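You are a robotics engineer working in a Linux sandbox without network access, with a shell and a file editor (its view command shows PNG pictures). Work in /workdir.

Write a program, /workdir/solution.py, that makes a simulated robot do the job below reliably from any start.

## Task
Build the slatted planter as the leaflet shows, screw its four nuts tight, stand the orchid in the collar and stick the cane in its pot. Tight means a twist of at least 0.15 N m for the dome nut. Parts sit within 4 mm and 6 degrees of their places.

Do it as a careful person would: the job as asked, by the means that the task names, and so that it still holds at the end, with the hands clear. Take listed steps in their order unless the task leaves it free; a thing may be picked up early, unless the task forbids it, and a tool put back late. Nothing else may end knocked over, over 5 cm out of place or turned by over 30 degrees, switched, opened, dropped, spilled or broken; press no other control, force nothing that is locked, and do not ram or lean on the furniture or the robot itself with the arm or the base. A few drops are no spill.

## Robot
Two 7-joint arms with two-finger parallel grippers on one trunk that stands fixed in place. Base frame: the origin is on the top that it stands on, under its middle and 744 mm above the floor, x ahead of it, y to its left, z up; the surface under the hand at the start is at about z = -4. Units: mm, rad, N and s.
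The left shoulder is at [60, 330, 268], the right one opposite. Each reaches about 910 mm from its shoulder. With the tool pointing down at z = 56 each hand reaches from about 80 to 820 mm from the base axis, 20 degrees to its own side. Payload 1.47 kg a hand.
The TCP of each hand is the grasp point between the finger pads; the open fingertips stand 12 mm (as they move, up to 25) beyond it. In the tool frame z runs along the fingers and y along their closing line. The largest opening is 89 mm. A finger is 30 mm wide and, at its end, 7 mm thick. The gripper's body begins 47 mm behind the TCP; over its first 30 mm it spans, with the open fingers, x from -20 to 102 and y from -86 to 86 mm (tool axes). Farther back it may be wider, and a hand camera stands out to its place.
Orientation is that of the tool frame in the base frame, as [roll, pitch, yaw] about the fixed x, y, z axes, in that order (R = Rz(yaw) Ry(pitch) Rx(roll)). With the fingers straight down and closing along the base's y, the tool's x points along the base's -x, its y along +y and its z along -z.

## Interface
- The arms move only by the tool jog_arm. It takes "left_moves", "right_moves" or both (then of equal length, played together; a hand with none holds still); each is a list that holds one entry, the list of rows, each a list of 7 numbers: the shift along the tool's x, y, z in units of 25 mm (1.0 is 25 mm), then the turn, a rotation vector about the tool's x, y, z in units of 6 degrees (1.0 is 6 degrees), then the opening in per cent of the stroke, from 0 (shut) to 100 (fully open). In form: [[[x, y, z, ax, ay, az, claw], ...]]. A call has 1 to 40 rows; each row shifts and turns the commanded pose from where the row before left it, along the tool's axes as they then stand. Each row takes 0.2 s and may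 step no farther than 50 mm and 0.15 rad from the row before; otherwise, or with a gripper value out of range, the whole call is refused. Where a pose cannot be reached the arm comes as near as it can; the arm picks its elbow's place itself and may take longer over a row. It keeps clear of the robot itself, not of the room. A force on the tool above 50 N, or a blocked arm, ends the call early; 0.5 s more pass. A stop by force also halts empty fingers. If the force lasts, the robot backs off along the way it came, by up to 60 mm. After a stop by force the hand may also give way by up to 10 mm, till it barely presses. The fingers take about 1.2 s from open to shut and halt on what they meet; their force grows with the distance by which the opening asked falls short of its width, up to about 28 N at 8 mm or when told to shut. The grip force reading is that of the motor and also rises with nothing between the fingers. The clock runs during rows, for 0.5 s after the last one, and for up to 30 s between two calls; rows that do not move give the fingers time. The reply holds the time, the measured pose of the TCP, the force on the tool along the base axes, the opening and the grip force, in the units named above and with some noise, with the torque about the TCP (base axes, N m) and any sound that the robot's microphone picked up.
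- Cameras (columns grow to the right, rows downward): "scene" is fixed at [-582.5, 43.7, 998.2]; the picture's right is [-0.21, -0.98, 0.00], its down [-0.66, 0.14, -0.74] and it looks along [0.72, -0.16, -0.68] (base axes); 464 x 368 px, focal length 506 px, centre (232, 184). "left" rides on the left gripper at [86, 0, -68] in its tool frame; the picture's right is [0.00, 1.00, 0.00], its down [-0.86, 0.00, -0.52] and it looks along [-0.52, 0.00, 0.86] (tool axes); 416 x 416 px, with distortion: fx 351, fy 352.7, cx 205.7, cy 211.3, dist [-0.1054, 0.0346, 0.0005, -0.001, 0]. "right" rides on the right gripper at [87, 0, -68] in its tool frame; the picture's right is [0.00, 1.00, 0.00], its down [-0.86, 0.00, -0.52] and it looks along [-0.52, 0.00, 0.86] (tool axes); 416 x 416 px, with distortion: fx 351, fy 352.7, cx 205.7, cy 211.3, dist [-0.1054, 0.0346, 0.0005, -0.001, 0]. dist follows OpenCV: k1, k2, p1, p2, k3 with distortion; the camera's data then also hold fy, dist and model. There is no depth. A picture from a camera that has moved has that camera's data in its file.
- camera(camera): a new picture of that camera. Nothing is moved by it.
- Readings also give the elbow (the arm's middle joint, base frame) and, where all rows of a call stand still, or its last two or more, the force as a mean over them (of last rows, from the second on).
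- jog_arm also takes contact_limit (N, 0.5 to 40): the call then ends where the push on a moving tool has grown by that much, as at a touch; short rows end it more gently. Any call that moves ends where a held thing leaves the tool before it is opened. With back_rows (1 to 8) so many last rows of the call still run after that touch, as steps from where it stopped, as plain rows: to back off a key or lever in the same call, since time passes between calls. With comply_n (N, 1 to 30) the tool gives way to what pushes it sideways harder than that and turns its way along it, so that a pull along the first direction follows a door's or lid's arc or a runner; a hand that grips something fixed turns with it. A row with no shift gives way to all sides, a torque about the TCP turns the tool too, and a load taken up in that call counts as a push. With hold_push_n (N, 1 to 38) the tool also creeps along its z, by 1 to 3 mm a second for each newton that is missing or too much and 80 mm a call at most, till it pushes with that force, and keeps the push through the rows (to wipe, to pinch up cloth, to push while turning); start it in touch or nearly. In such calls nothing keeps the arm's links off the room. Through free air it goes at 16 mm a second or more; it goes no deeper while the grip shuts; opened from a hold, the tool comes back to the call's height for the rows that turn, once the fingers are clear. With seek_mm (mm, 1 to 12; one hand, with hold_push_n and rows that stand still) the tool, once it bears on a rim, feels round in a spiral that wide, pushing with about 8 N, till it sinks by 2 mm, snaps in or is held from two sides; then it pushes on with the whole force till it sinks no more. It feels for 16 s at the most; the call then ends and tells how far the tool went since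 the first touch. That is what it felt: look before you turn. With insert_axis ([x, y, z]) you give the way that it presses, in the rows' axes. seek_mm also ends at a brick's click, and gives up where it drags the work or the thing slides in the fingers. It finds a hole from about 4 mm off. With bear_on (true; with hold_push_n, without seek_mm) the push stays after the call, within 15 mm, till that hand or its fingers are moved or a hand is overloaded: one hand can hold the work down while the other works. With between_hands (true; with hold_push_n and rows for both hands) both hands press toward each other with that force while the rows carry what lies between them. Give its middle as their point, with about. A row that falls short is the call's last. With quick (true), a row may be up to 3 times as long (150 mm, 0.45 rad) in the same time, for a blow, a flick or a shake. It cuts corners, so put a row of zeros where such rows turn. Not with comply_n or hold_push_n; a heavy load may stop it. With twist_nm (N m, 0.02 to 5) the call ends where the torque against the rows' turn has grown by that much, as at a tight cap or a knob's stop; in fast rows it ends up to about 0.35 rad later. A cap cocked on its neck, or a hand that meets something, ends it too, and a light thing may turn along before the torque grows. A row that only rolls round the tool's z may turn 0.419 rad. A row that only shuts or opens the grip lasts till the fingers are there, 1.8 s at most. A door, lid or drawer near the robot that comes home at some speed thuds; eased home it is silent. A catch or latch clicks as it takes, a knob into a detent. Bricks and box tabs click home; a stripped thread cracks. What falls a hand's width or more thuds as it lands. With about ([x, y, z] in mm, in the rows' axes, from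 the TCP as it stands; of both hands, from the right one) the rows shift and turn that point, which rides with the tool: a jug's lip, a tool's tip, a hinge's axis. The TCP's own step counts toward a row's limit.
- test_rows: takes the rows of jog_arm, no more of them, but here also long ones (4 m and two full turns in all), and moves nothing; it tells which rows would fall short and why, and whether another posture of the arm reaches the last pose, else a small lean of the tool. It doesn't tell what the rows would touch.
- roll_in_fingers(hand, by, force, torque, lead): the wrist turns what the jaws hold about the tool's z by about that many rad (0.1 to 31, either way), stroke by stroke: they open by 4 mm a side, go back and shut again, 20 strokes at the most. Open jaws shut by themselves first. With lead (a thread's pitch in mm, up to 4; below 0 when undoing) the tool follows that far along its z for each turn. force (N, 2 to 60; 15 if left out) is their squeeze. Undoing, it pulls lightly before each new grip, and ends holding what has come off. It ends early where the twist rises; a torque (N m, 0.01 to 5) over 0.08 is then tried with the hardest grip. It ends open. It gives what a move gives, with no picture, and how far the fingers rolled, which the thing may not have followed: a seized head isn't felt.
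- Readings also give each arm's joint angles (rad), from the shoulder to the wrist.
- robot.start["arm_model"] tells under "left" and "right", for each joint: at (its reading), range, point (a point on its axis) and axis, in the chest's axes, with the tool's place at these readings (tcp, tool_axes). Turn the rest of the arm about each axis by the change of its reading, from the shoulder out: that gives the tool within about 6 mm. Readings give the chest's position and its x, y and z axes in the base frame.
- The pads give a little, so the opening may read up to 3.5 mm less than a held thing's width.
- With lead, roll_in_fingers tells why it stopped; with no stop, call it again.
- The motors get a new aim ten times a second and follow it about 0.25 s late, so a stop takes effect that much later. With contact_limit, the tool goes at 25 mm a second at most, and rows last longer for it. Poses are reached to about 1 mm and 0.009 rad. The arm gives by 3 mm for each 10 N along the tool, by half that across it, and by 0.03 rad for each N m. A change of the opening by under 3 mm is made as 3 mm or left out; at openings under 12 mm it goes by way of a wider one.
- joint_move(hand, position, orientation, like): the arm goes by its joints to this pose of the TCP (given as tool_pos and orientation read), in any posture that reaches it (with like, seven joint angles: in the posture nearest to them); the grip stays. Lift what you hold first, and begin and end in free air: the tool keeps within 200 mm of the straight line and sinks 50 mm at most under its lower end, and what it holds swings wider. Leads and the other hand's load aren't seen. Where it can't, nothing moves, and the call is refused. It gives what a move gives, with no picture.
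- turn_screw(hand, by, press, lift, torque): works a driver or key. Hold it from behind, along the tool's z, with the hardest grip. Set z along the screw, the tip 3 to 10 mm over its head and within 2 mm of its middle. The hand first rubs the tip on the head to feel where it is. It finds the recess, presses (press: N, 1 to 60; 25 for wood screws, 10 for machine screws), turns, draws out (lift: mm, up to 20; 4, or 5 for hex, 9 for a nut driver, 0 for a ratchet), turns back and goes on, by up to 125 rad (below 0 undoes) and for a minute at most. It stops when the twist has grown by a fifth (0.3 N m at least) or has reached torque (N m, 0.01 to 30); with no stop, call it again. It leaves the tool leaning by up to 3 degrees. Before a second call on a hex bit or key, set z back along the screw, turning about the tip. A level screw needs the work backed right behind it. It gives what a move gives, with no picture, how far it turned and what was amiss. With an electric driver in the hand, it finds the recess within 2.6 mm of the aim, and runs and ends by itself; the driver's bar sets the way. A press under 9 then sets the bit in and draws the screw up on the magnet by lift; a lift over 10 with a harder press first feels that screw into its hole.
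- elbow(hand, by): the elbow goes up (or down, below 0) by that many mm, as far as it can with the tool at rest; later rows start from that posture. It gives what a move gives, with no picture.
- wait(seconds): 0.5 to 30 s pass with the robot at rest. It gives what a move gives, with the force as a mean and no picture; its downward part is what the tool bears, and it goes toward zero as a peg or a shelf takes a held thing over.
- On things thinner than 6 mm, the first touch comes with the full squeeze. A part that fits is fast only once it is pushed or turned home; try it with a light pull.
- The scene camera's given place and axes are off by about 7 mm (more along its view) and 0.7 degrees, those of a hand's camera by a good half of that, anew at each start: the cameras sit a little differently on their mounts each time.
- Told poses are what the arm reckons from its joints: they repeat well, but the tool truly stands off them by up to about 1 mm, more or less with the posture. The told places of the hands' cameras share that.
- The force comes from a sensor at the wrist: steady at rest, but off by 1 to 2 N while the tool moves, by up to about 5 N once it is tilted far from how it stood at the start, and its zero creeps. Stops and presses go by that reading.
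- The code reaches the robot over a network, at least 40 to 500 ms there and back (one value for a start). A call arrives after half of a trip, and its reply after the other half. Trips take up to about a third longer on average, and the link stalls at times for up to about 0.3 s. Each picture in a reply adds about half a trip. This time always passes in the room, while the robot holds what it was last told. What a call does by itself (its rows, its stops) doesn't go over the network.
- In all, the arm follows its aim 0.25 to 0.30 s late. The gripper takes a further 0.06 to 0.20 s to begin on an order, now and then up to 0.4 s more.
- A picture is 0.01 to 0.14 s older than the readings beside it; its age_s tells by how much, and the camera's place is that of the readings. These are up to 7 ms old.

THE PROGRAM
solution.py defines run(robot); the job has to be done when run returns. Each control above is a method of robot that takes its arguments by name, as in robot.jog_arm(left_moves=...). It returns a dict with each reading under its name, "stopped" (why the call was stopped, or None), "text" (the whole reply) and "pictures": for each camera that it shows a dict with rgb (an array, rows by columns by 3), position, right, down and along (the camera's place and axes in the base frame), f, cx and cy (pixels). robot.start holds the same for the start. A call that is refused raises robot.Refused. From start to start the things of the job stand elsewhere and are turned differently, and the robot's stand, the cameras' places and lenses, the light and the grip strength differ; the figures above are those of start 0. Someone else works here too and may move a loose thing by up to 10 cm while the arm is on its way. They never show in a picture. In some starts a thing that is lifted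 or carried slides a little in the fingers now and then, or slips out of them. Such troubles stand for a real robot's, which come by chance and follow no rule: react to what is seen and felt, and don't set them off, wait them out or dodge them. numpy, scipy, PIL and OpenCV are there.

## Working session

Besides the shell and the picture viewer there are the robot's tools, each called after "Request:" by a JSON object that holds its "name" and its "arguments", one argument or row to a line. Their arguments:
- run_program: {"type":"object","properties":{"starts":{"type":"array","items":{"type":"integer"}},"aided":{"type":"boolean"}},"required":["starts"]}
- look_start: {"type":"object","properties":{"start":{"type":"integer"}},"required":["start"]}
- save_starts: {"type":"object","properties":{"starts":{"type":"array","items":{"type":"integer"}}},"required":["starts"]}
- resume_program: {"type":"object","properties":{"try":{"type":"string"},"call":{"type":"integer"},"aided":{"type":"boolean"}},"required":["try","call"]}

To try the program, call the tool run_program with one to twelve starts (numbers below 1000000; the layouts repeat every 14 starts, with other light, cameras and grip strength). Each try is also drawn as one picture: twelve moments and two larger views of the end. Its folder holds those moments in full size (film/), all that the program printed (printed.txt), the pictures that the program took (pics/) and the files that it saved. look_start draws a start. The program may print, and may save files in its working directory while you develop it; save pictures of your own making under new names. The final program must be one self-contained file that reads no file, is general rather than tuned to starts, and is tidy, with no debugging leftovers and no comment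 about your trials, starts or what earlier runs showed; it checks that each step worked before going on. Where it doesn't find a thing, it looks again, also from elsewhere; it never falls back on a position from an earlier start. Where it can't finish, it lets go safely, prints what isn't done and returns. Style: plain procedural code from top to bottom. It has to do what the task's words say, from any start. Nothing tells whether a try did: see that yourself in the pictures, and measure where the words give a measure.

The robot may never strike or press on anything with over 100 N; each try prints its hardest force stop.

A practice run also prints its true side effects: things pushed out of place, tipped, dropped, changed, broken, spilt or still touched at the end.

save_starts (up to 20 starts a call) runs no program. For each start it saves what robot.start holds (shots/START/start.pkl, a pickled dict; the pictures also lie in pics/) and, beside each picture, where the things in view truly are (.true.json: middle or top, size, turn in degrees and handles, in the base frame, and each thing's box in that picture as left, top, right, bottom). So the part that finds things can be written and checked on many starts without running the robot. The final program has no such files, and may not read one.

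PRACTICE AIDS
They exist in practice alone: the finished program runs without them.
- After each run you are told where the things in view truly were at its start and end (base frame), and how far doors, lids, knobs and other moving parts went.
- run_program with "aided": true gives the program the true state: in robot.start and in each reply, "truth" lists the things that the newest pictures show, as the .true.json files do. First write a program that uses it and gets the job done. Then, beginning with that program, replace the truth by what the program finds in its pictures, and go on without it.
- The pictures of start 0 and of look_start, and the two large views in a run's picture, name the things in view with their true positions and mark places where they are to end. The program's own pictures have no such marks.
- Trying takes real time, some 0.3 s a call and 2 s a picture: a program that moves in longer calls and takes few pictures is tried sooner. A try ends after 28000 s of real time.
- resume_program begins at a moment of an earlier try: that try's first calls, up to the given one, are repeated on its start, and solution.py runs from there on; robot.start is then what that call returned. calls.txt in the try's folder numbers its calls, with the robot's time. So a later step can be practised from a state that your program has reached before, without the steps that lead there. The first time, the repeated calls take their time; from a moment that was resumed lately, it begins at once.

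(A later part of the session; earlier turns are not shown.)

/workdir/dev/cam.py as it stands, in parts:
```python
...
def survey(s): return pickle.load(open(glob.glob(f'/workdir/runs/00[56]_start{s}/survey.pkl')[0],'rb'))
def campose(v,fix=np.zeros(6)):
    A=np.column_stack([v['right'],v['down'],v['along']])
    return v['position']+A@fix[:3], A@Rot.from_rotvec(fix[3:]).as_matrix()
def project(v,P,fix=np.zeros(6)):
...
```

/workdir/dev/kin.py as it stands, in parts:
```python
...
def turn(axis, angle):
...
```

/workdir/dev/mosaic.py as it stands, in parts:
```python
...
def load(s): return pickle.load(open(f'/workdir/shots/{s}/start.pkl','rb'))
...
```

```bash
cd /workdir && cat dev/e3.py dev/e5.py dev/cam.py dev/fit0.py dev/t2.py dev/show.py
```

```text
def jmove(robot,h,p,R):
    p=np.array(p,float)
    Q=postures(h,p,R)
    if len(Q)==0: return False
    m=np.minimum(Q-JOINT_LOW,JOINT_HIGH-Q).min(1)
    c=Q[:,2]**2+Q[:,4]**2+100*np.maximum(0,0.15-m)
    q=Q[np.argmin(c)]
    t=time.time()
    try:
        r=note(robot.joint_move(hand=h,position=p.tolist(),orientation=Rot.from_matrix(R).as_euler('xyz').tolist(),like=q.tolist()))
    except robot.Refused as e:
        print('refused',h,p,q.round(2),e); return False
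    print('jm',h,p,q.round(2),'dq',(r[h+'_joint angles']-q).round(3),r['time_s'],r['stopped'],round(time.time()-t,1))
    return True
def run(robot):
    note(robot.start)
    views=[];truth={}
    def add(r):
        for t in r['truth']: truth[(t['name'],tuple(t['centre']))]=t
    add(robot.start)
    def pic(h):
        r=robot.camera(camera=h); add(r)
        v=dict(r['pictures'][h]); v['cam']=h
        if h!='scene': v['p'],v['R']=pose(h); v['width']=S['r'][h+'_width']
        v['q']={k:S['r'][k+'_joint angles'] for k in('left','right')}
        views.append(v)
    st={}
    for h in ('left','right'):
        p,R=pose(h); go(robot,h,[p[0],p[1],430],R); st[h]=[p[0],p[1],430]
    order=sorted(st,key=lambda h:abs(st[h][1]))
    st[order[0]][0]=min(st[order[0]][0],400)
    def around(h,p):
        az=np.degrees(np.arctan2(p[1]-SHOULDER[h][1],p[0]-60))
        s=np.sign(S['r'][h+'_joint angles'][6])*JOINT_SIGN[h][6]
        for yaw in (30,90,150,210,270,330):
            if jmove(robot,h,p,down(az+s*yaw)):
                if S['r']['stopped']: break
                pic(h)
    for h in order: around(h,st[h])
    pic('scene')
    fr=[t for t in truth.values() if t['name']=='planter frame'][0]['centre']
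    odd=abs(fr[0]-486)<3 or abs(fr[0]-544)<3
    if odd: around('right',[580,-350,430] if fr[0]<500 else [540,-60,430])
    else:
        around('right',[300,max(fr[1]-450,-600),430]); around('left',[300,min(fr[1]+450,600),430])
    pic('scene')
    pickle.dump(dict(views=views,truth=list(truth.values())),open('survey.pkl','wb'))
    print(' '*2500)
def jm(robot,h,p,R):
    p=np.array(p,float);Q=postures(h,p,R)
    m=np.minimum(Q-JOINT_LOW,JOINT_HIGH-Q).min(1)
    q=Q[np.argmin(Q[:,2]**2+.3*Q[:,4]**2+100*np.maximum(0,0.15-m))]
    try: r=note(robot.joint_move(hand=h,position=p.tolist(),orientation=Rot.from_matrix(R).as_euler('xyz').tolist(),like=q.tolist()))
    except robot.Refused as e: print('refused',e); return
    C[h]=(p,R);print('jm',q.round(2),r['stopped'],other(r))
def run(robot):
    note(robot.start)
    jm(robot,'left',[400,150,300],down(180))
    jm(robot,'right',[400,-130,330],down(90,59));pic(robot,'right','a0')
    jm(robot,'left',[400,150,300],down(90));pic(robot,'right','a1')
    mv(robot,'left',*C['left'],22);pic(robot,'right','a2')
    jm(robot,'left',[400,150,300],down(-90));pic(robot,'right','a3')
    jm(robot,'left',[520,330,200],down(180))
    jm(robot,'right',[330,-350,420],down(90,55));pic(robot,'right','a4')
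    jm(robot,'left',[250,30,200],down(120))
    jm(robot,'right',[480,-335,420],down(122,55));pic(robot,'right','a5')
    jm(robot,'left',[480,100,130],down(150))
    jm(robot,'right',[300,-20,760],down(100,0));pic(robot,'right','a6')
    print(' '*2500)
import numpy as np, cv2, pickle, glob
from scipy.spatial.transform import Rotation as Rot
def survey(s): return pickle.load(open(glob.glob(f'/workdir/runs/00[56]_start{s}/survey.pkl')[0],'rb'))
def campose(v,fix=np.zeros(6)):
    A=np.column_stack([v['right'],v['down'],v['along']])
    return v['position']+A@fix[:3], A@Rot.from_rotvec(fix[3:]).as_matrix()
def project(v,P,fix=np.zeros(6)):
    c,A=campose(v,fix)
    q=(P-c)@A
    z=np.maximum(q[...,2],1e-3);x=q[...,0]/z;y=q[...,1]/z
    k1,k2,p1,p2,_=v.get('dist',np.zeros(5));r=np.minimum(x*x+y*y,4)
    g=1+k1*r+k2*r*r
    u=x*g+2*p1*x*y+p2*(r+2*x*x);w=y*g+p1*(r+2*y*y)+2*p2*x*y
    return np.stack([u*v['f']+v['cx'],w*v.get('fy',v['f'])+v['cy']],-1)
from cam import *
from kin import turn
from scipy.optimize import least_squares
np.set_printoptions(precision=2,suppress=True,linewidth=200)
def loadv(f):
    r=pickle.load(open(f,'rb')); return dict(list(r['pictures'].values())[0])
def feat(v):
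    if 'F' not in v:
        im=cv2.GaussianBlur(v['rgb'].astype('f4'),(0,0),0.7)
        r,g,b=np.moveaxis(np.sqrt(im+4),-1,0)
        v['F']=np.dstack([(r+g+b)/3,2.0*(r-g),1.0*(g-b)])
    return v['F']
def seg(a,b,step=4):
    a,b=np.array(a,float),np.array(b,float);n=max(1,int(np.linalg.norm(b-a)/step))
    t=(np.arange(n)+.5)/n
    return a+t[:,None]*(b-a),np.tile((b-a)/np.linalg.norm(b-a),(n,1))
def segn(a,b,n):
    a,b=np.array(a,float),np.array(b,float)
    t=(np.arange(n)+.5)/n
    return a+t[:,None]*(b-a),np.tile((b-a)/np.linalg.norm(b-a),(n,1))
def ring(c,r,n):
    a=np.arange(n)*2*np.pi/n
    return np.array(c)+r*np.c_[np.cos(a),np.sin(a),0*a],np.c_[-np.sin(a),np.cos(a),0*a]
def box_outline(c,h,eye,ns):
    c,h=np.array(c,float),np.array(h,float);out=[]
    for k in range(3):
        i,j=(k+1)%3,(k+2)%3
        for si in(-1,1):
            for sj in(-1,1):
                if (si*(eye[i]-c[i])>h[i])!=(sj*(eye[j]-c[j])>h[j]):
                    a=c.copy();a[i]+=si*h[i];a[j]+=sj*h[j];b=a.copy();a[k]-=h[k]-1.5;b[k]+=h[k]-1.5
                    out.append(segn(a,b,ns[k]))
    return out
def sides(c,r0,z0,r1,z1,eye,n):
    d=eye[:2]-np.array(c);L=np.hypot(*d);out=[]
    re=r0+(r1-r0)*(eye[2]-z0)/(z1-z0)
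    for s in(-1,1):
        a=np.arctan2(d[1],d[0])+s*np.arccos(np.clip(re/L,-1,1));e=np.array([np.cos(a),np.sin(a)])
        out.append(segn([*(c+r0*e),z0],[*(c+r1*e),z1],n))
    return out
def hidden(P,eye,boxes):
    D=eye-P;D=np.where(abs(D)<1e-6,1e-6,D);hid=np.zeros(len(P),bool)
    for c,h in boxes:
        c=np.array(c);h=np.array(h)-.3
        t0=(c-h-P)/D;t1=(c+h-P)/D
        lo=np.minimum(t0,t1).max(1);hi=np.maximum(t0,t1).min(1)
        hid|=(lo<hi)&(hi>0)&(lo<1)
    return hid
def search(v,u,n,span):
    s=np.arange(-span-1,span+1.01,.25);t=np.c_[-n[:,1],n[:,0]]
    prof=0
    for k in(-1.2,0,1.2):
        q=(u[:,None]+s[None,:,None]*n[:,None]+k*t[:,None]).astype('f4')
        prof=prof+cv2.remap(feat(v),q[...,0],q[...,1],cv2.INTER_CUBIC,borderMode=cv2.BORDER_REPLICATE)/3
    g=np.linalg.norm(prof[:,4:]-prof[:,:-4],axis=2);s=s[2:-2]
    pk=(g[:,1:-1]>=g[:,2:])&(g[:,1:-1]>=g[:,:-2])
    sc=g[:,1:-1]*pk*np.exp(-.5*(s[1:-1]/span*1.5)**2)
    i=sc.argmax(1)+1;r=np.arange(len(u))
    a,b,c=g[r,i-1],g[r,i],g[r,i+1]
    off=s[i]+.25*np.clip(.5*(a-c)/(a-2*b+c-1e-9),-.5,.5)
    return off,np.clip(sc.max(1)/.5,0,1)
def fit(views,model,x0,sig,spans,draw=None,zoom=2):
    # x[:6] camera fix ; model(x,eye)->P,T,vis
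    x=np.array(x0,float);x0=x.copy();sig=np.array(sig,float)
    for span in spans:
        obs=[]
        for v in views:
            eye=campose(v,x[:6])[0]
            P,T,vis=model(x,eye,x)
            u=project(v,P,x[:6]);t=project(v,P+T*.5,x[:6])-u;t/=np.linalg.norm(t,axis=1)[:,None]+1e-9
            n=np.c_[t[:,1],-t[:,0]]
            off,w=search(v,u,n,span)
            w=w*vis*(u.min(1)>3)*(u.max(1)<412)*~((u[:,1]>275)&(abs(u[:,0]-206)>120))
            obs.append((v,eye,u+off[:,None]*n,n,w))
        xr=x.copy()
        def res(x):
            return np.concatenate([w*((project(v,model(x,eye,xr)[0],x[:6])-m)*n).sum(1) for v,eye,m,n,w in obs])
        for it in range(3):
            r=res(x);J=np.array([(res(x+e*1e-3*sig)-r)/1e-3 for e in np.eye(len(x))]).T
            W=1/(1+(r/(span*.25))**2)
            x=x-sig*np.linalg.solve(J.T@(J*W[:,None])+np.eye(len(x)),J.T@(W*r)+(x-x0)/sig)
    r=res(x);ww=np.concatenate([o[4] for o in obs])
    print('n',(ww>.3).sum(),'mad',np.median(abs(r[ww>.3]/ww[ww>.3])))
    if draw:
        ims=[]
        for v,eye,m,n,w in obs:
            u=project(v,model(x,eye,xr)[0],x[:6])
            lo=np.clip(u[w>0].min(0)-10,0,415).astype(int);sz=int((u[w>0].max(0)-lo).max()+10)
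            z=zoom/sz
            im=cv2.warpAffine(v['rgb'],np.array([[z,0,-lo[0]*z],[0,z,-lo[1]*z]]),(zoom,zoom),flags=cv2.INTER_CUBIC)
            for a,b,k in zip(u,m,w):
                if k>0:
                    A=tuple(((a-lo)*z).round().astype(int));B=tuple(((b-lo)*z).round().astype(int))
                    cv2.line(im,A,B,(255,0,0));cv2.circle(im,A,1,(0,255,255),-1)
            ims.append(im[::-1,::-1,::-1])
        cv2.imwrite(draw,np.hstack(ims[:3]))
    return x
def frame_model(x,eye,xr):
    R=turn(2,x[9]);o=x[6:9];e=(eye-xr[6:9])@turn(2,xr[9])
    rod,rr,pitch,ro,ri,ch,hw,hl,tip,rt=x[10:20]
    boxes=[((0,k*28,21),(74,9,7)) for k in range(-2,3)]+[((s*56,0,7),(9,74,7)) for s in(-1,1)]
    E=[]
    for k in range(-2,3):
        for P,T in box_outline((0,k*28,21),(74,9,7),e,(24,3,2)):
            E.append(((P-[0,k*28,0])*[hl/74,hw/9,1]+[0,k*pitch,0],T))
    for s in(-1,1):
        for P,T in box_outline((s*56,0,7),(9,74,7),e,(3,24,2)):
            E.append(((P-[s*56,0,0])*[hw/9,hl/74,1]+[s*rod,0,0],T))
    for sx in(-1,1):
        for sy in(-1,1):
            E+=sides(np.array([sx*rod,sy*rod]),rr,32,rr,95,e,12)
            P,T=ring((sx*rod,sy*rod,tip),rt,12);P0,_=ring((0,0,0),1,12)
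            k=P0[:,:2]@(np.array([sx*56,sy*56])-e[:2])>0;E.append((P[k],T[k]))
    P0,_=ring((0,0,0),1,40)
    for r,r0,s in((ro,27.5,1),(ri,24,-1)):
        P,T=ring((0,0,ch),r,40);k=s*((e-P0*r0)*P0).sum(1)<0;E.append((P[k],T[k]))
    P=np.vstack([a for a,b in E]);T=np.vstack([b for a,b in E])
    vis=None
    if x is xr:
        vis=~hidden(P,e,boxes)&((P[:,2]>29)|~hidden(P,e,[((0,0,34),(29,29,7))]))
    return P@R.T+o,T@R.T,vis
if __name__=='__main__':
    V=[loadv(f'../runs/003_start8/f{i}.pkl') for i in range(5)]
    x0=[0]*6+[467,-45,-4,np.radians(158)]+[56,3.2,28,27.5,24,40,9,74,105,2.5]
    sig=[4,4,4,.01,.01,.01,5,5,5,.05]+[1]*10
    x=fit(V,frame_model,x0,sig[:10]+[1e-3]*10,[7,5,3,2])
    x=fit(V,frame_model,x,sig,[3,2,1.5,1.5],'v.png',640)
    print(x[:3],np.degrees(x[3:6]),x[6:9],np.degrees(x[9]),x[10:])
    for v in V:
        y=fit([v],frame_model,x,[1e-4]*3+[1e-6]*3+sig[6:10]+[1e-4]*10,[2,1.5])
        print(y[6:9],np.degrees(y[9]))
    np.save('fix8.npy',x[:6])
from fit0 import *
fix=np.load('fix8.npy'); fix[:3]+=2.1*np.array([0,-.517,.856])*np.array([1,1,1])
L=lambda *n:[loadv(f'../runs/003_start8/{i}.pkl') for i in n]
def pack(E,o,R=np.eye(3)):
    P=np.vstack([a for a,b in E]);T=np.vstack([b for a,b in E]);return P@R.T+o,T@R.T,np.ones(len(P),bool)
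def half(c,r,n,e,near):
    P0,_=ring((0,0,0),1,n);P,T=ring(c,r,n);k=(P0@e/np.hypot(*e[:2]))*(1 if near else -1)>.3;return P[k],T[k]
def pot(x,eye,xr):
    e=eye-xr[6:9];r0,r1,z1,r2,z2,r3,zs,rh=x[9:17]
    E=sides(np.zeros(2),r0,0,r1,75,e,15)+[half((0,0,0),r0,30,e,1),ring((0,0,z2),r2,40),ring((0,0,z2),r3,40),half((0,0,z1),r2,30,e,1),ring((0,0,zs),rh,16),half((0,0,zs),r3,30,e,0)]
    return pack(E,x[6:9])
c=[1e-4]*3+[1e-6]*3
x=fit(L('o0','o1','o3'),pot,[*fix,512.5,-406.5,-4.4,21,25,80,27.5,92,24.5,88,5],c+[3,3,.01]+[2,2,4,2,4,2,4,1],[8,6,4,3,2,1.5],'a.png',500);print('pot',x[6:])
def nut(x,eye,xr):
    e=eye-xr[6:9];r0,z1=x[9:11]
    E=sides(np.zeros(2),r0,0,r0,9,e,6)+[half((0,0,0),r0,40,e,1),half((0,0,z1),r0,40,e,1)]
    return pack(E,x[6:9])
x=fit(L('n1','n2','n0'),nut,[*fix,325,-51,-4.4,11.5,11],c+[3,3,2,2,2],[8,6,4,3,2,1.5],'b.png',500);print('nut',x[6:])
def cane(x,eye,xr):
    R=turn(2,x[9]);e=(eye-xr[6:9])@turn(2,xr[9]);b,zp,zt,rh,rc,rk,zk,bx,by,tx,ty=x[10:21]
    E=box_outline((0,0,zp/2),(30,30,zp/2),e,(10,10,1))[:0]+[ring((0,0,zt),rh,16)]
    for h,z in((30,zp),(b,zt)):
        for k in range(4):
            Q=turn(2,k*np.pi/2);E.append(segn(Q@[h,-h,z],Q@[h,h,z],10))
    def lean(E): return [(P+np.c_[bx+tx*P[:,2]/130,by+ty*P[:,2]/130,0*P[:,2]],T) for P,T in E]
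    E+=lean(sides(np.zeros(2),rc,38,rc,112,e,20)+sides(np.zeros(2),rk,122,rk,130,e,6)+[half((0,0,zk),rk,20,e,1)])
    return pack(E,x[6:9],R)
x=fit(L('c1','c2','c0','o3'),cane,[*fix,322,-395,-4.4,np.radians(-84),22,4,34,4.5,3,7,120,0,0,4,-3],c+[3,3,.01,.03]+[1]*6+[3,2,2,5,5],[8,8,6,4,3,2,1.5],'c.png',500);print('cane',x[6:])
def slat(x,eye,xr):
    R=turn(2,x[9]);e=(eye-xr[6:9])@turn(2,xr[9]);d,r=x[10:12]
    E=box_outline((0,0,7),(74,9,7),e,(24,3,2))+[ring((s*d,0,14),r,16) for s in(-1,1)]
    return pack(E,x[6:9],R)
x=fit(L('c1','o3','c0'),slat,[*fix,343,-514,-4.4,np.radians(13),56,3.5],c+[3,3,2,.03,1,1],[6,4,3,2,1.5]);print('slat',x[6:])
cv2.imwrite('v.png',np.vstack([cv2.imread(f) for f in('a.png','b.png','c.png')]))
import sys, pickle, numpy as np, cv2
# usage: show.py out scale cols files...
out,scale,cols=sys.argv[1],float(sys.argv[2]),int(sys.argv[3])
ims=[]
for f in sys.argv[4:]:
    if f.endswith('.pkl'):
        r=pickle.load(open(f,'rb')); im=list(r['pictures'].values())[0]['rgb'][...,::-1]
    else: im=cv2.imread(f)
    if im.shape[0]==im.shape[1]: im=im[::-1,::-1]
    im=cv2.resize(np.ascontiguousarray(im),None,fx=scale,fy=scale,interpolation=cv2.INTER_CUBIC if scale>1 else cv2.INTER_AREA)
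    cv2.putText(im,f.split('/')[-1][:-4],(5,15),0,0.5,(0,255,255),1)
    ims.append(im)
H=max(i.shape[0] for i in ims);W=max(i.shape[1] for i in ims)
ims=[cv2.copyMakeBorder(i,0,H-i.shape[0],0,W-i.shape[1],0) for i in ims]
while len(ims)%cols: ims.append(np.zeros_like(ims[0]))
cv2.imwrite(out,np.vstack([np.hstack(ims[i:i+cols]) for i in range(0,len(ims),cols)]))
```

```bash
cd /workdir && python3 dev/show.py dev/v.png 1.3 3 runs/008_start8/a4.pkl runs/008_start8/a5.pkl runs/008_start8/a6.pkl; ls runs/008_start8 runs/008_start8/film; python3 - <<'E'
import pickle,glob,numpy as np
for s in range(14):
    d=pickle.load(open(glob.glob(f'/workdir/runs/00[56]_start{s}/survey.pkl')[0],'rb'))
    print('L',s,end=': ')
    for t in sorted(d['truth'],key=lambda t:t['name']):
        n=t['name']; n={'planter frame':'F'}.get(n,n)
        print(n[:4],tuple(int(round(x)) for x in t['centre'][:2]),int(round(t['yaw'])) if 'nut' not in n else '',end='; ')
    print()
print(d['truth'][0])
E
```

```text
runs/008_start8:
a0.pkl
a1.pkl
a2.pkl
a3.pkl
a4.pkl
a5.pkl
calls.txt
film
film.png
pics
printed.txt
solution.py

runs/008_start8/film:
00_0s.png
01_10s.png
02_10s.png
03_15s.png
04_15s.png
05_20s.png
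06_20s.png
07_26s.png
08_26s.png
09_31s.png
10_31s.png
11_33s.png
L 0: dark (375, -366) -36; dark (383, -76) 54; dark (410, 71) -43; dark (206, 164) -126; dark (264, -76) 30; dark (101, -62) 38; dome (204, -236) ; dome (126, 172) ; dome (349, 70) ; orch (755, -454) -53; pale (526, -286) 45; pale (575, -302) 49; pale (553, -468) 48; pale (617, -526) 36; F (486, -164) -51; pott (793, -323) -6; 
L 1: dark (97, -132) -144; dark (129, -2) -45; dark (302, 144) -41; dark (445, 304) -74; dark (534, 129) -131; dark (277, 233) 170; dome (354, -20) ; dome (161, 217) ; dome (392, 55) ; dome (191, 329) ; leaf (566, -182) -92; orch (163, -530) -65; pale (231, -279) -4; pale (313, -338) 164; pale (380, -582) 9; pale (219, -430) -6; F (314, -157) -119; pott (387, -462) 167; 
L 2: dark (248, 11) -174; dark (328, 54) 1; dark (323, 113) -178; dark (326, 165) 0; dark (253, 221) 18; dark (528, 168) 176; dome (366, 11) ; dome (547, 121) ; dome (370, -132) ; orch (345, -537) -111; pale (314, -291) 32; pale (428, -63) 104; pale (338, -386) -178; pale (561, -436) -10; F (242, -114) 106; pott (467, -325) -90; 
L 3: dark (261, 347) 131; dark (290, 214) 133; dark (288, 498) -81; dark (488, 433) 168; dark (597, 320) -106; dark (342, 685) -26; dome (672, 443) ; dome (493, 318) ; dome (567, 504) ; orch (392, -232) -89; pale (258, 138) -8; pale (420, -35) -14; pale (262, 90) 161; pale (232, -108) -11; F (478, 143) 175; pott (529, -214) 62; 
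L 4: dark (335, -119) 162; dark (481, 124) 136; dark (250, 87) 98; dark (218, 245) -118; dark (111, -90) 110; dark (189, -9) 88; dome (190, 139) ; dome (528, 241) ; dome (373, 136) ; orch (874, 201) 27; pale (739, 230) 102; pale (670, -7) 100; pale (634, 171) -79; pale (813, -10) -105; F (544, -59) 115; pott (844, 320) 41; 
L 5: dark (406, 241) -91; dark (563, -101) -84; dark (261, 346) -162; dark (527, 261) -106; dark (342, 75) 116; dark (175, 195) -114; dome (259, -208) ; dome (231, -160) ; dome (462, 131) ; dome (522, 55) ; orch (432, -537) -57; pale (298, -317) 136; pale (674, -448) -8; pale (168, -459) -112; pale (395, -402) 0; F (427, -111) 91; pott (468, -286) 102; 
L 6: cane (181, -637) -103; dark (577, -39) -144; dark (136, -98) -64; dark (462, 82) 167; dark (273, -189) -22; dark (321, 192) -39; dark (208, 25) -55; dome (427, -207) ; dome (384, -58) ; dome (447, -100) ; dome (116, -191) ; leaf (567, -351) -101; orch (183, -640) -103; pale (383, -394) -110; pale (264, -479) -8; pale (-3, -608) -84; pale (59, -480) 19; F (259, -313) -94; pott (307, -631) -5; 
L 7: dark (205, -6) -27; dark (291, 50) -2; dark (314, 325) 174; dark (426, -86) -23; dark (519, 168) -34; dark (204, 285) 159; dome (276, 129) ; dome (464, 258) ; dome (611, 85) ; orch (189, -514) -114; pale (192, -142) 83; pale (243, -302) -6; pale (222, -340) -5; pale (218, -428) -24; F (332, -203) 0; pott (446, -465) 55; 
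L 8: dark (190, 140) -35; dark (372, 144) -103; dark (236, -22) -76; dark (256, 383) 112; dark (557, 282) 95; dark (449, 368) -178; dome (309, 38) ; dome (325, -51) ; dome (337, 422) ; orch (324, -397) -84; pale (247, -138) -178; pale (475, -253) 36; pale (343, -514) 13; pale (207, -320) -55; F (467, -45) 158; pott (526, -403) -166; 
L 9: dark (192, -51) 128; dark (293, 99) 4; dark (282, 51) -180; dark (375, 188) 14; dark (199, 165) 22; dark (240, 271) -25; dome (397, 63) ; dome (275, 361) ; dome (486, 95) ; dome (123, 256) ; orch (259, -454) -93; pale (205, -183) 11; pale (571, -332) -27; pale (285, -353) 24; pale (299, -252) -167; F (415, -93) 177; pott (504, -479) -125; 
L 10: cane (334, -517) -98; dark (346, -52) -5; dark (485, -183) 90; dark (383, 85) -13; dark (479, 244) -83; dark (213, 99) -133; dark (279, 265) -171; dome (452, -297) ; dome (485, -73) ; dome (589, 61) ; dome (212, -93) ; orch (336, -519) -98; pale (310, -301) -3; pale (350, -369) 177; pale (313, -625) 3; pale (180, -371) 64; F (328, -191) 176; pott (471, -550) -88; 
L 11: dark (229, -169) 91; dark (328, 15) 2; dark (363, -62) -23; dark (315, 87) -7; dark (310, 134) 0; dark (148, 96) -140; dome (486, 43) ; dome (491, -283) ; dome (511, -18) ; dome (494, -118) ; orch (414, -521) -100; pale (317, -320) 6; pale (344, -615) 23; pale (313, -389) -1; pale (184, -428) -2; F (378, -192) -98; pott (571, -575) 167; 
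L 12: dark (251, 49) 2; dark (262, 97) 6; dark (293, 155) -174; dark (260, 201) 3; dark (344, 274) -170; dark (369, 409) 40; dome (362, -260) ; dome (387, 66) ; dome (487, 311) ; dome (451, -86) ; orch (286, -430) -75; pale (389, -207) 7; pale (342, -520) -147; pale (204, -245) -17; pale (217, -364) 7; F (291, -83) 158; pott (500, -372) 164; 
L 13: dark (329, 369) -6; dark (327, 421) -4; dark (423, 657) -65; dark (369, 526) 4; dark (353, 481) -4; dark (248, 620) -100; dome (470, 220) ; dome (529, 523) ; dome (483, 280) ; orch (387, -127) -84; pale (438, 45) 22; pale (172, 229) -81; pale (136, 67) 13; pale (334, -39) -3; F (351, 247) -92; pott (553, -62) 11; 
{'name': 'planter frame', 'centre': [351.0, 247.0, 51.0], 'size': [148.0, 148.0, 105.0], 'yaw': -92.0, 'tilt': 0, 'foot_top_z': [-2.0, 103.0]}Traceback (most recent call last):
  File "/workdir/dev/show.py", line 7, in <module>
    r=pickle.load(open(f,'rb')); im=list(r['pictures'].values())[0]['rgb'][...,::-1]
                  ~~~~^^^^^^^^
FileNotFoundError: [Errno 2] No such file or directory: 'runs/008_start8/a6.pkl'
```

View /workdir/dev/v.png

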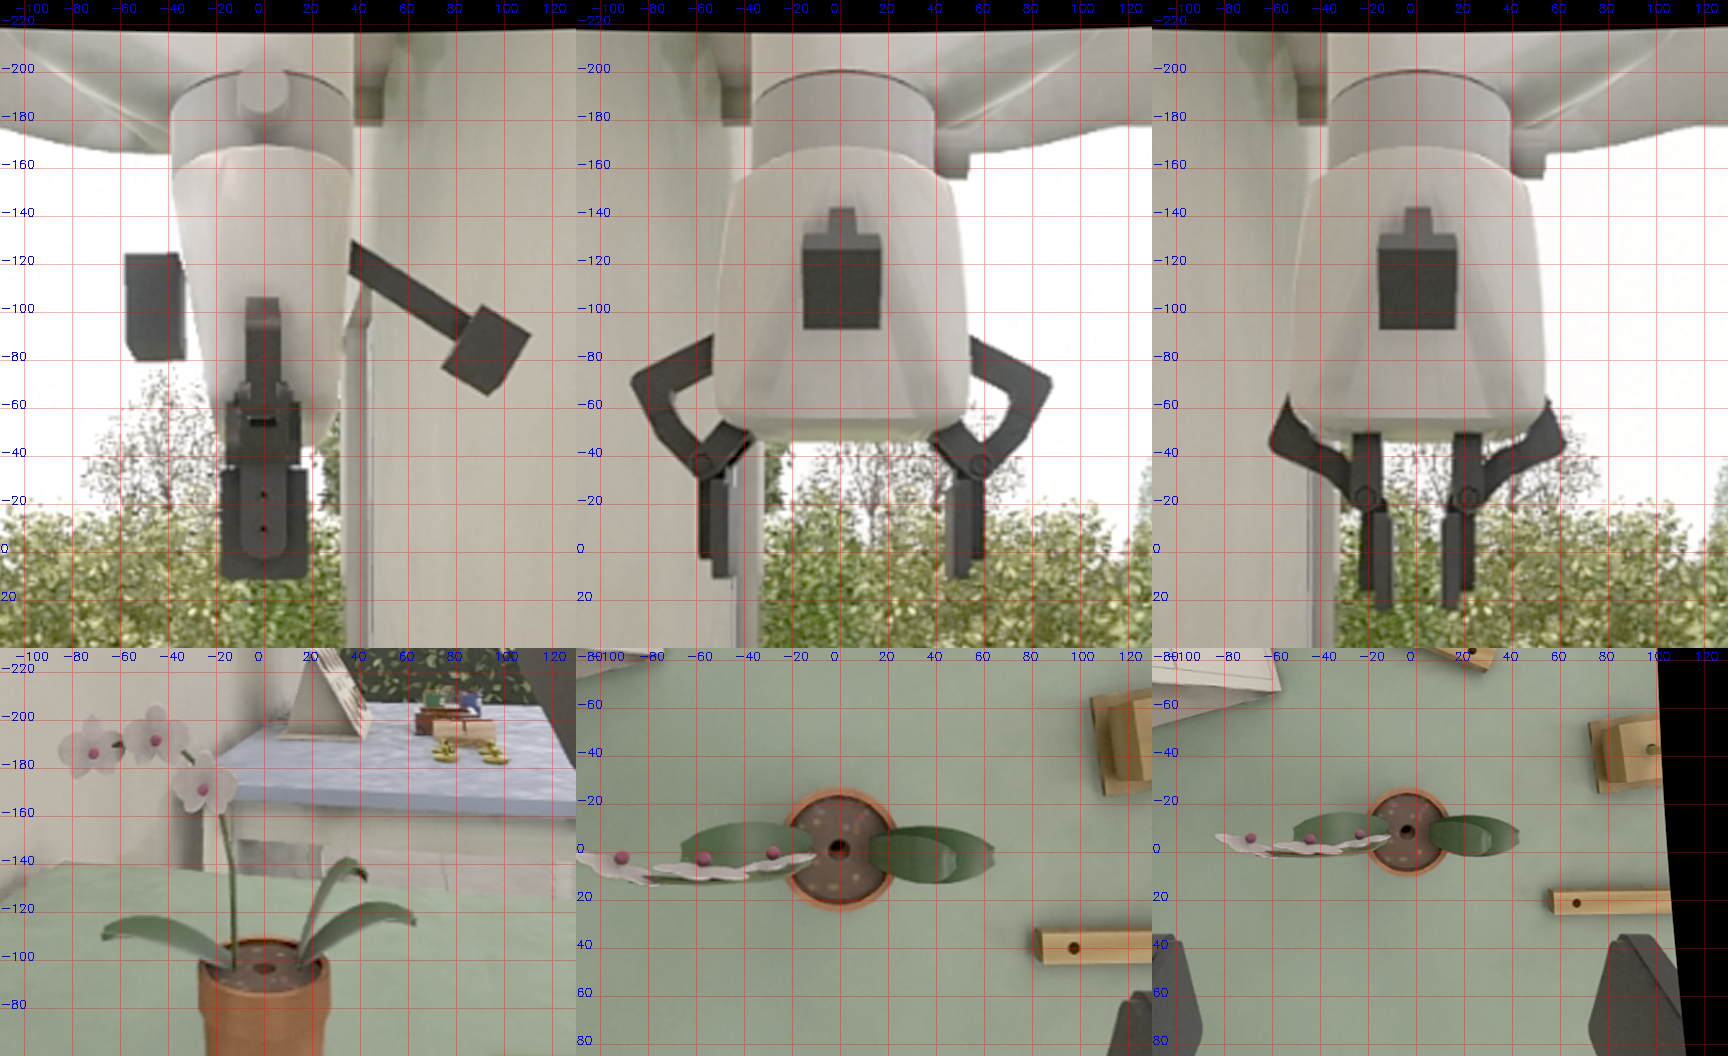

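View /workdir/start0/pics/000_scene.png

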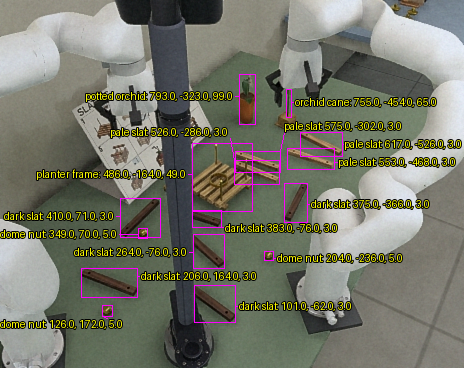

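```bash
cd /workdir && python3 dev/show.py dev/v.png 1.5 2 runs/008_start8/a4.pkl runs/008_start8/a5.pkl; cat runs/008_start8/printed.txt | head -20; cat runs/008_start8/calls.txt | cut -c1-200 | head -30
```

```text
jm [ 0.49 -0.32 -0.    2.16 -0.    1.3   0.49] None 
jm [ 0.15 -0.43 -0.11  2.44  1.04  1.3   1.22] None 
jm [ 0.49 -0.32  0.    2.16  0.    1.3  -1.08] None 
mv [400. 150. 300.] err [-0.2 -0.2 -0.5] [-0.004  0.002  0.002] F [0.0, 0.0, 0.0] M [0.01, -0.01, 0.0] w 19.2 0.0   t 15.2
jm [ 0.49 -0.32  0.    2.16  0.    1.3   2.06] None 
jm [ 0.   -0.   -0.    2.13 -0.    1.02 -0.  ] None 
jm [-0.66 -0.39 -0.08  2.08  0.74  2.07  1.  ] None 
jm [ 1.01 -0.36 -0.    2.48 -0.    1.02 -0.04] None 
jm [-0.45  0.37  0.1   1.2   0.68  2.28  0.93] None 
jm [ 0.5   0.15  0.    2.15 -0.    0.83 -0.02] None 
Traceback (most recent call last):
  File "solution.py", line 127, in run
    jm(robot,'right',[300,-20,760],down(100,0));pic(robot,'right','a6')
    ~~^^^^^^^^^^^^^^^^^^^^^^^^^^^^^^^^^^^^^^^^^
  File "solution.py", line 111, in jm
    q=Q[np.argmin(Q[:,2]**2+.3*Q[:,4]**2+100*np.maximum(0,0.15-m))]
1 4.4 s joint_move
2 9.6 s joint_move
3 9.9 s camera
4 12.8 s joint_move
5 13.1 s camera
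6 15.2 s jog_arm
7 15.5 s camera
8 20.2 s joint_move
9 20.5 s camera
10 23.9 s joint_move
11 25.8 s joint_move
12 26.1 s camera
13 29.0 s joint_move
14 31.2 s joint_move
15 31.5 s camera
16 33.2 s joint_move
```

View /workdir/dev/v.png

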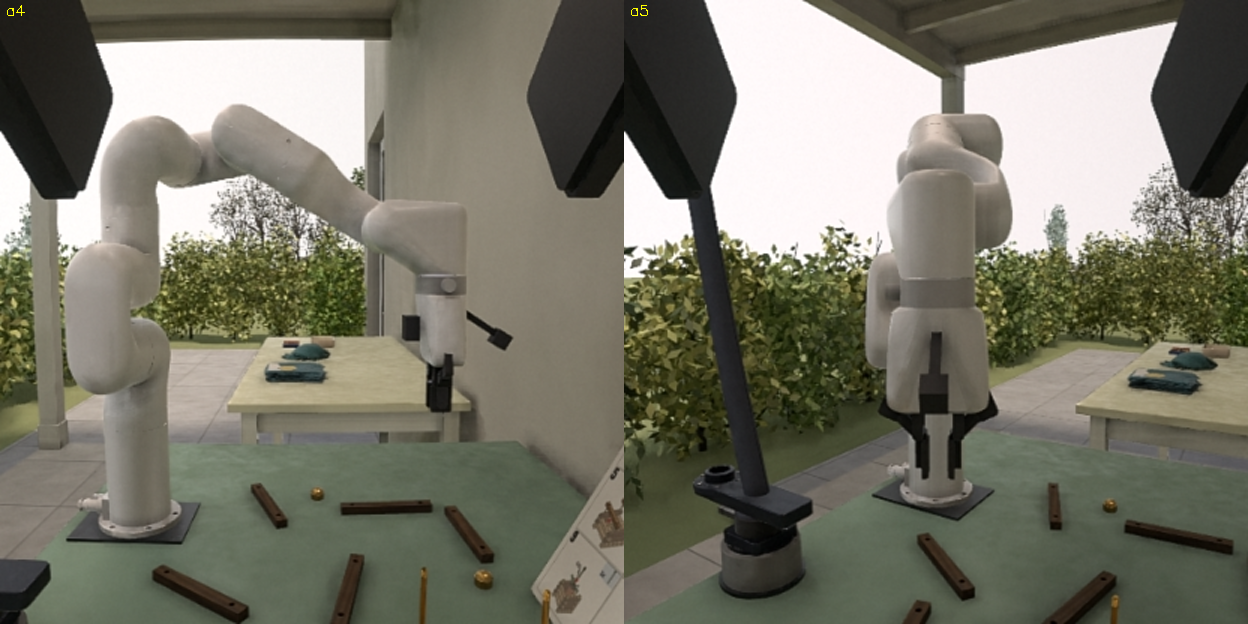

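```bash
cd /workdir/dev && cat > t4.py <<'E'
from cam import *
np.set_printoptions(precision=2,suppress=True,linewidth=200)
for s in range(14):
    d=survey(s);V=d['views'];T=d['truth']
    tz=[t for t in T if 'frame' in t['name']][0]['foot_top_z'][0]
    print(s,[t['size'] for t in T if 'potted' in t['name']][0],end=' ')
    for h in('left','right'):
        vs=[v for v in V if v['cam']==h]
        def col(P):
            out=[]
            for v in vs:
                c,A=campose(v);u=project(v,P);ok=((P-c)@A[:,2]>50)&(u.min(1)>2)&(u.max(1)<413)&~((u[:,1]>265)&(abs(u[:,0]-206)>110))
                if ok.sum()>=min(len(P),30)*.3:
                    im=cv2.GaussianBlur(v['rgb'].astype('f4'),(0,0),1)+4
                    px=np.log(im[u[ok,1].astype(int),u[ok,0].astype(int)])
                    out.append(np.median(np.c_[px[:,1],px[:,0]-px[:,1],px[:,1]-px[:,2]],0))
            return np.array(out)
        g=np.mgrid[150:450:6,-300:200:6].reshape(2,-1).T
        t=col(np.c_[g,np.full(len(g),tz)])
        print(h[0],np.median(t,0),t.std(0),end=' ')
    print()
E
python3 t4.py
```

```text
0 [146.0, 55.0, 206.0] l [4.86 0.06 0.2 ] [0.07 0.01 0.01] r [ 4.84 -0.14  0.3 ] [0.07 0.08 0.05] 
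1 [146.0, 55.0, 206.0] l [ 5.05 -0.16  0.24] [0.08 0.01 0.01] r [ 4.97 -0.09  0.31] [0.06 0.01 0.01] 
2 [146.0, 55.0, 206.0] l [ 4.71 -0.07  0.31] [0.07 0.01 0.01] r [ 4.9  -0.06  0.35] [0.07 0.01 0.01] 
3 [146.0, 55.0, 206.0] l [ 4.97 -0.1   0.25] [0.06 0.02 0.01] r [ 4.86 -0.18  0.33] [0.04 0.01 0.01] 
4 [146.0, 55.0, 206.0] l [ 5.   -0.23  0.2 ] [0.05 0.   0.  ] r [ 4.94 -0.08  0.21] [0.08 0.01 0.01] 
5 [146.0, 55.0, 206.0] l [ 4.76 -0.09  0.23] [0.05 0.01 0.01] r [ 4.86 -0.06  0.29] [0.05 0.01 0.01] 
6 [146.0, 55.0, 206.0] l [ 4.9  -0.18  0.23] [0.04 0.01 0.01] r [ 4.86 -0.12  0.29] [0.09 0.12 0.04] 
7 [146.0, 55.0, 206.0] l [ 4.86 -0.13  0.08] [0.06 0.01 0.01] r [ 4.61 -0.06  0.14] [0.07 0.11 0.09] 
8 [146.0, 55.0, 206.0] l [ 4.92 -0.15  0.28] [0.08 0.01 0.01] r [ 4.85 -0.09  0.2 ] [0.1  0.01 0.  ] 
9 [146.0, 55.0, 206.0] l [ 4.72 -0.14  0.18] [0.06 0.01 0.01] r [ 4.64 -0.1   0.16] [0.05 0.01 0.01] 
10 [146.0, 55.0, 206.0] l [ 4.92 -0.09  0.18] [0.06 0.01 0.01] r [ 4.83 -0.16  0.25] [0.07 0.14 0.01] 
11 [146.0, 55.0, 206.0] l [ 4.8  -0.19  0.24] [0.09 0.01 0.01] r [ 4.82 -0.11  0.16] [0.1  0.13 0.05] 
12 [146.0, 55.0, 206.0] l [ 4.79 -0.13  0.21] [0.08 0.01 0.01] r [ 4.74 -0.09  0.22] [0.04 0.01 0.01] 
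13 [146.0, 55.0, 206.0] l [ 4.64 -0.08  0.3 ] [0.09 0.11 0.09] r [ 4.75 -0.11  0.18] [0.04 0.   0.01] 
```

```bash
cd /workdir/dev && cat > t5.py <<'E'
from cam import *
from kin import turn
np.set_printoptions(precision=2,suppress=True,linewidth=250)
res={}
for s in range(14):
    d=survey(s);V=d['views'];T=d['truth']
    tz=[t for t in T if 'frame' in t['name']][0]['foot_top_z'][0]
    for h in('left','right'):
        vs=[v for v in V if v['cam']==h]
        for v in vs:
            px=np.log(cv2.GaussianBlur(v['rgb'].astype('f4'),(0,0),.8)+4);v['c']=np.dstack([px[...,1],px[...,0]-px[...,1],px[...,1]-px[...,2]])
        def col(P):
            out=[np.zeros((0,3))]
            for v in vs:
                c,A=campose(v);u=project(v,P);ok=((P-c)@A[:,2]>50)&(u.min(1)>2)&(u.max(1)<413)&~((u[:,1]>265)&(abs(u[:,0]-206)>110))&(np.linalg.norm(P-c,axis=1)<750)
                out.append(v['c'][u[ok,1].round().astype(int),u[ok,0].round().astype(int)])
            return np.vstack(out)
        g=np.mgrid[150:450:6,-300:200:6].reshape(2,-1).T
        t=np.median(col(np.c_[g,np.full(len(g),tz)]),0)
        for name,loc in(('dark',[[x,0,10] for x in range(-40,41,10)]),('pale',[[x,0,10] for x in range(-40,41,10)]),('dome',[[x,y,8] for x in(-3,0,3) for y in(-3,0,3)]),('potted',[[10,0,z] for z in(10,20,30)]),('planter',[[x,y,28] for x in range(-40,41,10) for y in(-56,56)]),('orchid cane',[[x,y,30] for x in(-12,12) for y in(-12,12)])):
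            P=np.vstack([np.array(loc)@turn(2,np.radians(q['yaw'])).T+[*q['centre'][:2],tz] for q in T if q['name'].startswith(name)])
            c=col(P)
            if len(c): res.setdefault(name,[]).append(np.median(c,0)-t)
        res.setdefault('table',[]).append(t)
for k,v in res.items():
    v=np.array(v);print(k,len(v))
    for i in range(3): print('  ','Lab'[i],np.percentile(v[:,i],[0,10,50,90,100]))
E
python3 t5.py; python3 - <<'E'
import json,glob
for s in range(14):
    for f in glob.glob(f'/workdir/shots/{s}/**/*.true.json',recursive=True):
        d=json.load(open(f))
        d=d if isinstance(d,list) else d.get('things',d)
        for t in d:
            if 'leaf' in t['name']: print(s,t['centre'],t['yaw'],t['size']);break
E
```

```text
dark 28
   L [-0.79 -0.77 -0.59 -0.48 -0.41]
   a [0.24 0.31 0.37 0.42 0.51]
   b [-0.12 -0.09  0.    0.1   0.14]
pale 28
   L [-0.65 -0.09  0.1   0.23  0.25]
   a [0.11 0.26 0.36 0.4  0.45]
   b [0.01 0.05 0.17 0.28 0.34]
dome 28
   L [-0.45 -0.36 -0.1   0.13  0.27]
   a [0.15 0.22 0.3  0.36 0.4 ]
   b [0.25 0.34 0.52 0.67 0.71]
planter 28
   L [-0.17 -0.07  0.1   0.22  0.25]
   a [0.26 0.3  0.36 0.42 0.43]
   b [0.   0.04 0.17 0.29 0.35]
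table 28
   L [4.63 4.7  4.83 4.95 5.03]
   a [-0.23 -0.18 -0.1  -0.06  0.06]
   b [0.08 0.16 0.23 0.31 0.35]
potted 17
   L [-0.86 -0.73 -0.53 -0.38 -0.21]
   a [0.4  0.56 0.65 0.77 0.8 ]
   b [-0.05 -0.04  0.21  0.36  0.49]
orchid cane 15
   L [-0.33 -0.25 -0.02  0.1   0.17]
   a [0.27 0.28 0.36 0.39 0.42]
   b [0.02 0.04 0.17 0.33 0.41]
1 [566.0, -182.0, 124.0] -92.0 [420.0, 193.0, 265.0]
1 [566.0, -182.0, 124.0] -92.0 [420.0, 193.0, 265.0]
1 [566.0, -182.0, 124.0] -92.0 [420.0, 193.0, 265.0]
6 [567.0, -351.0, 123.0] -101.0 [420.0, 193.0, 265.0]
6 [567.0, -351.0, 123.0] -101.0 [420.0, 193.0, 265.0]
6 [567.0, -351.0, 123.0] -101.0 [420.0, 193.0, 265.0]
```

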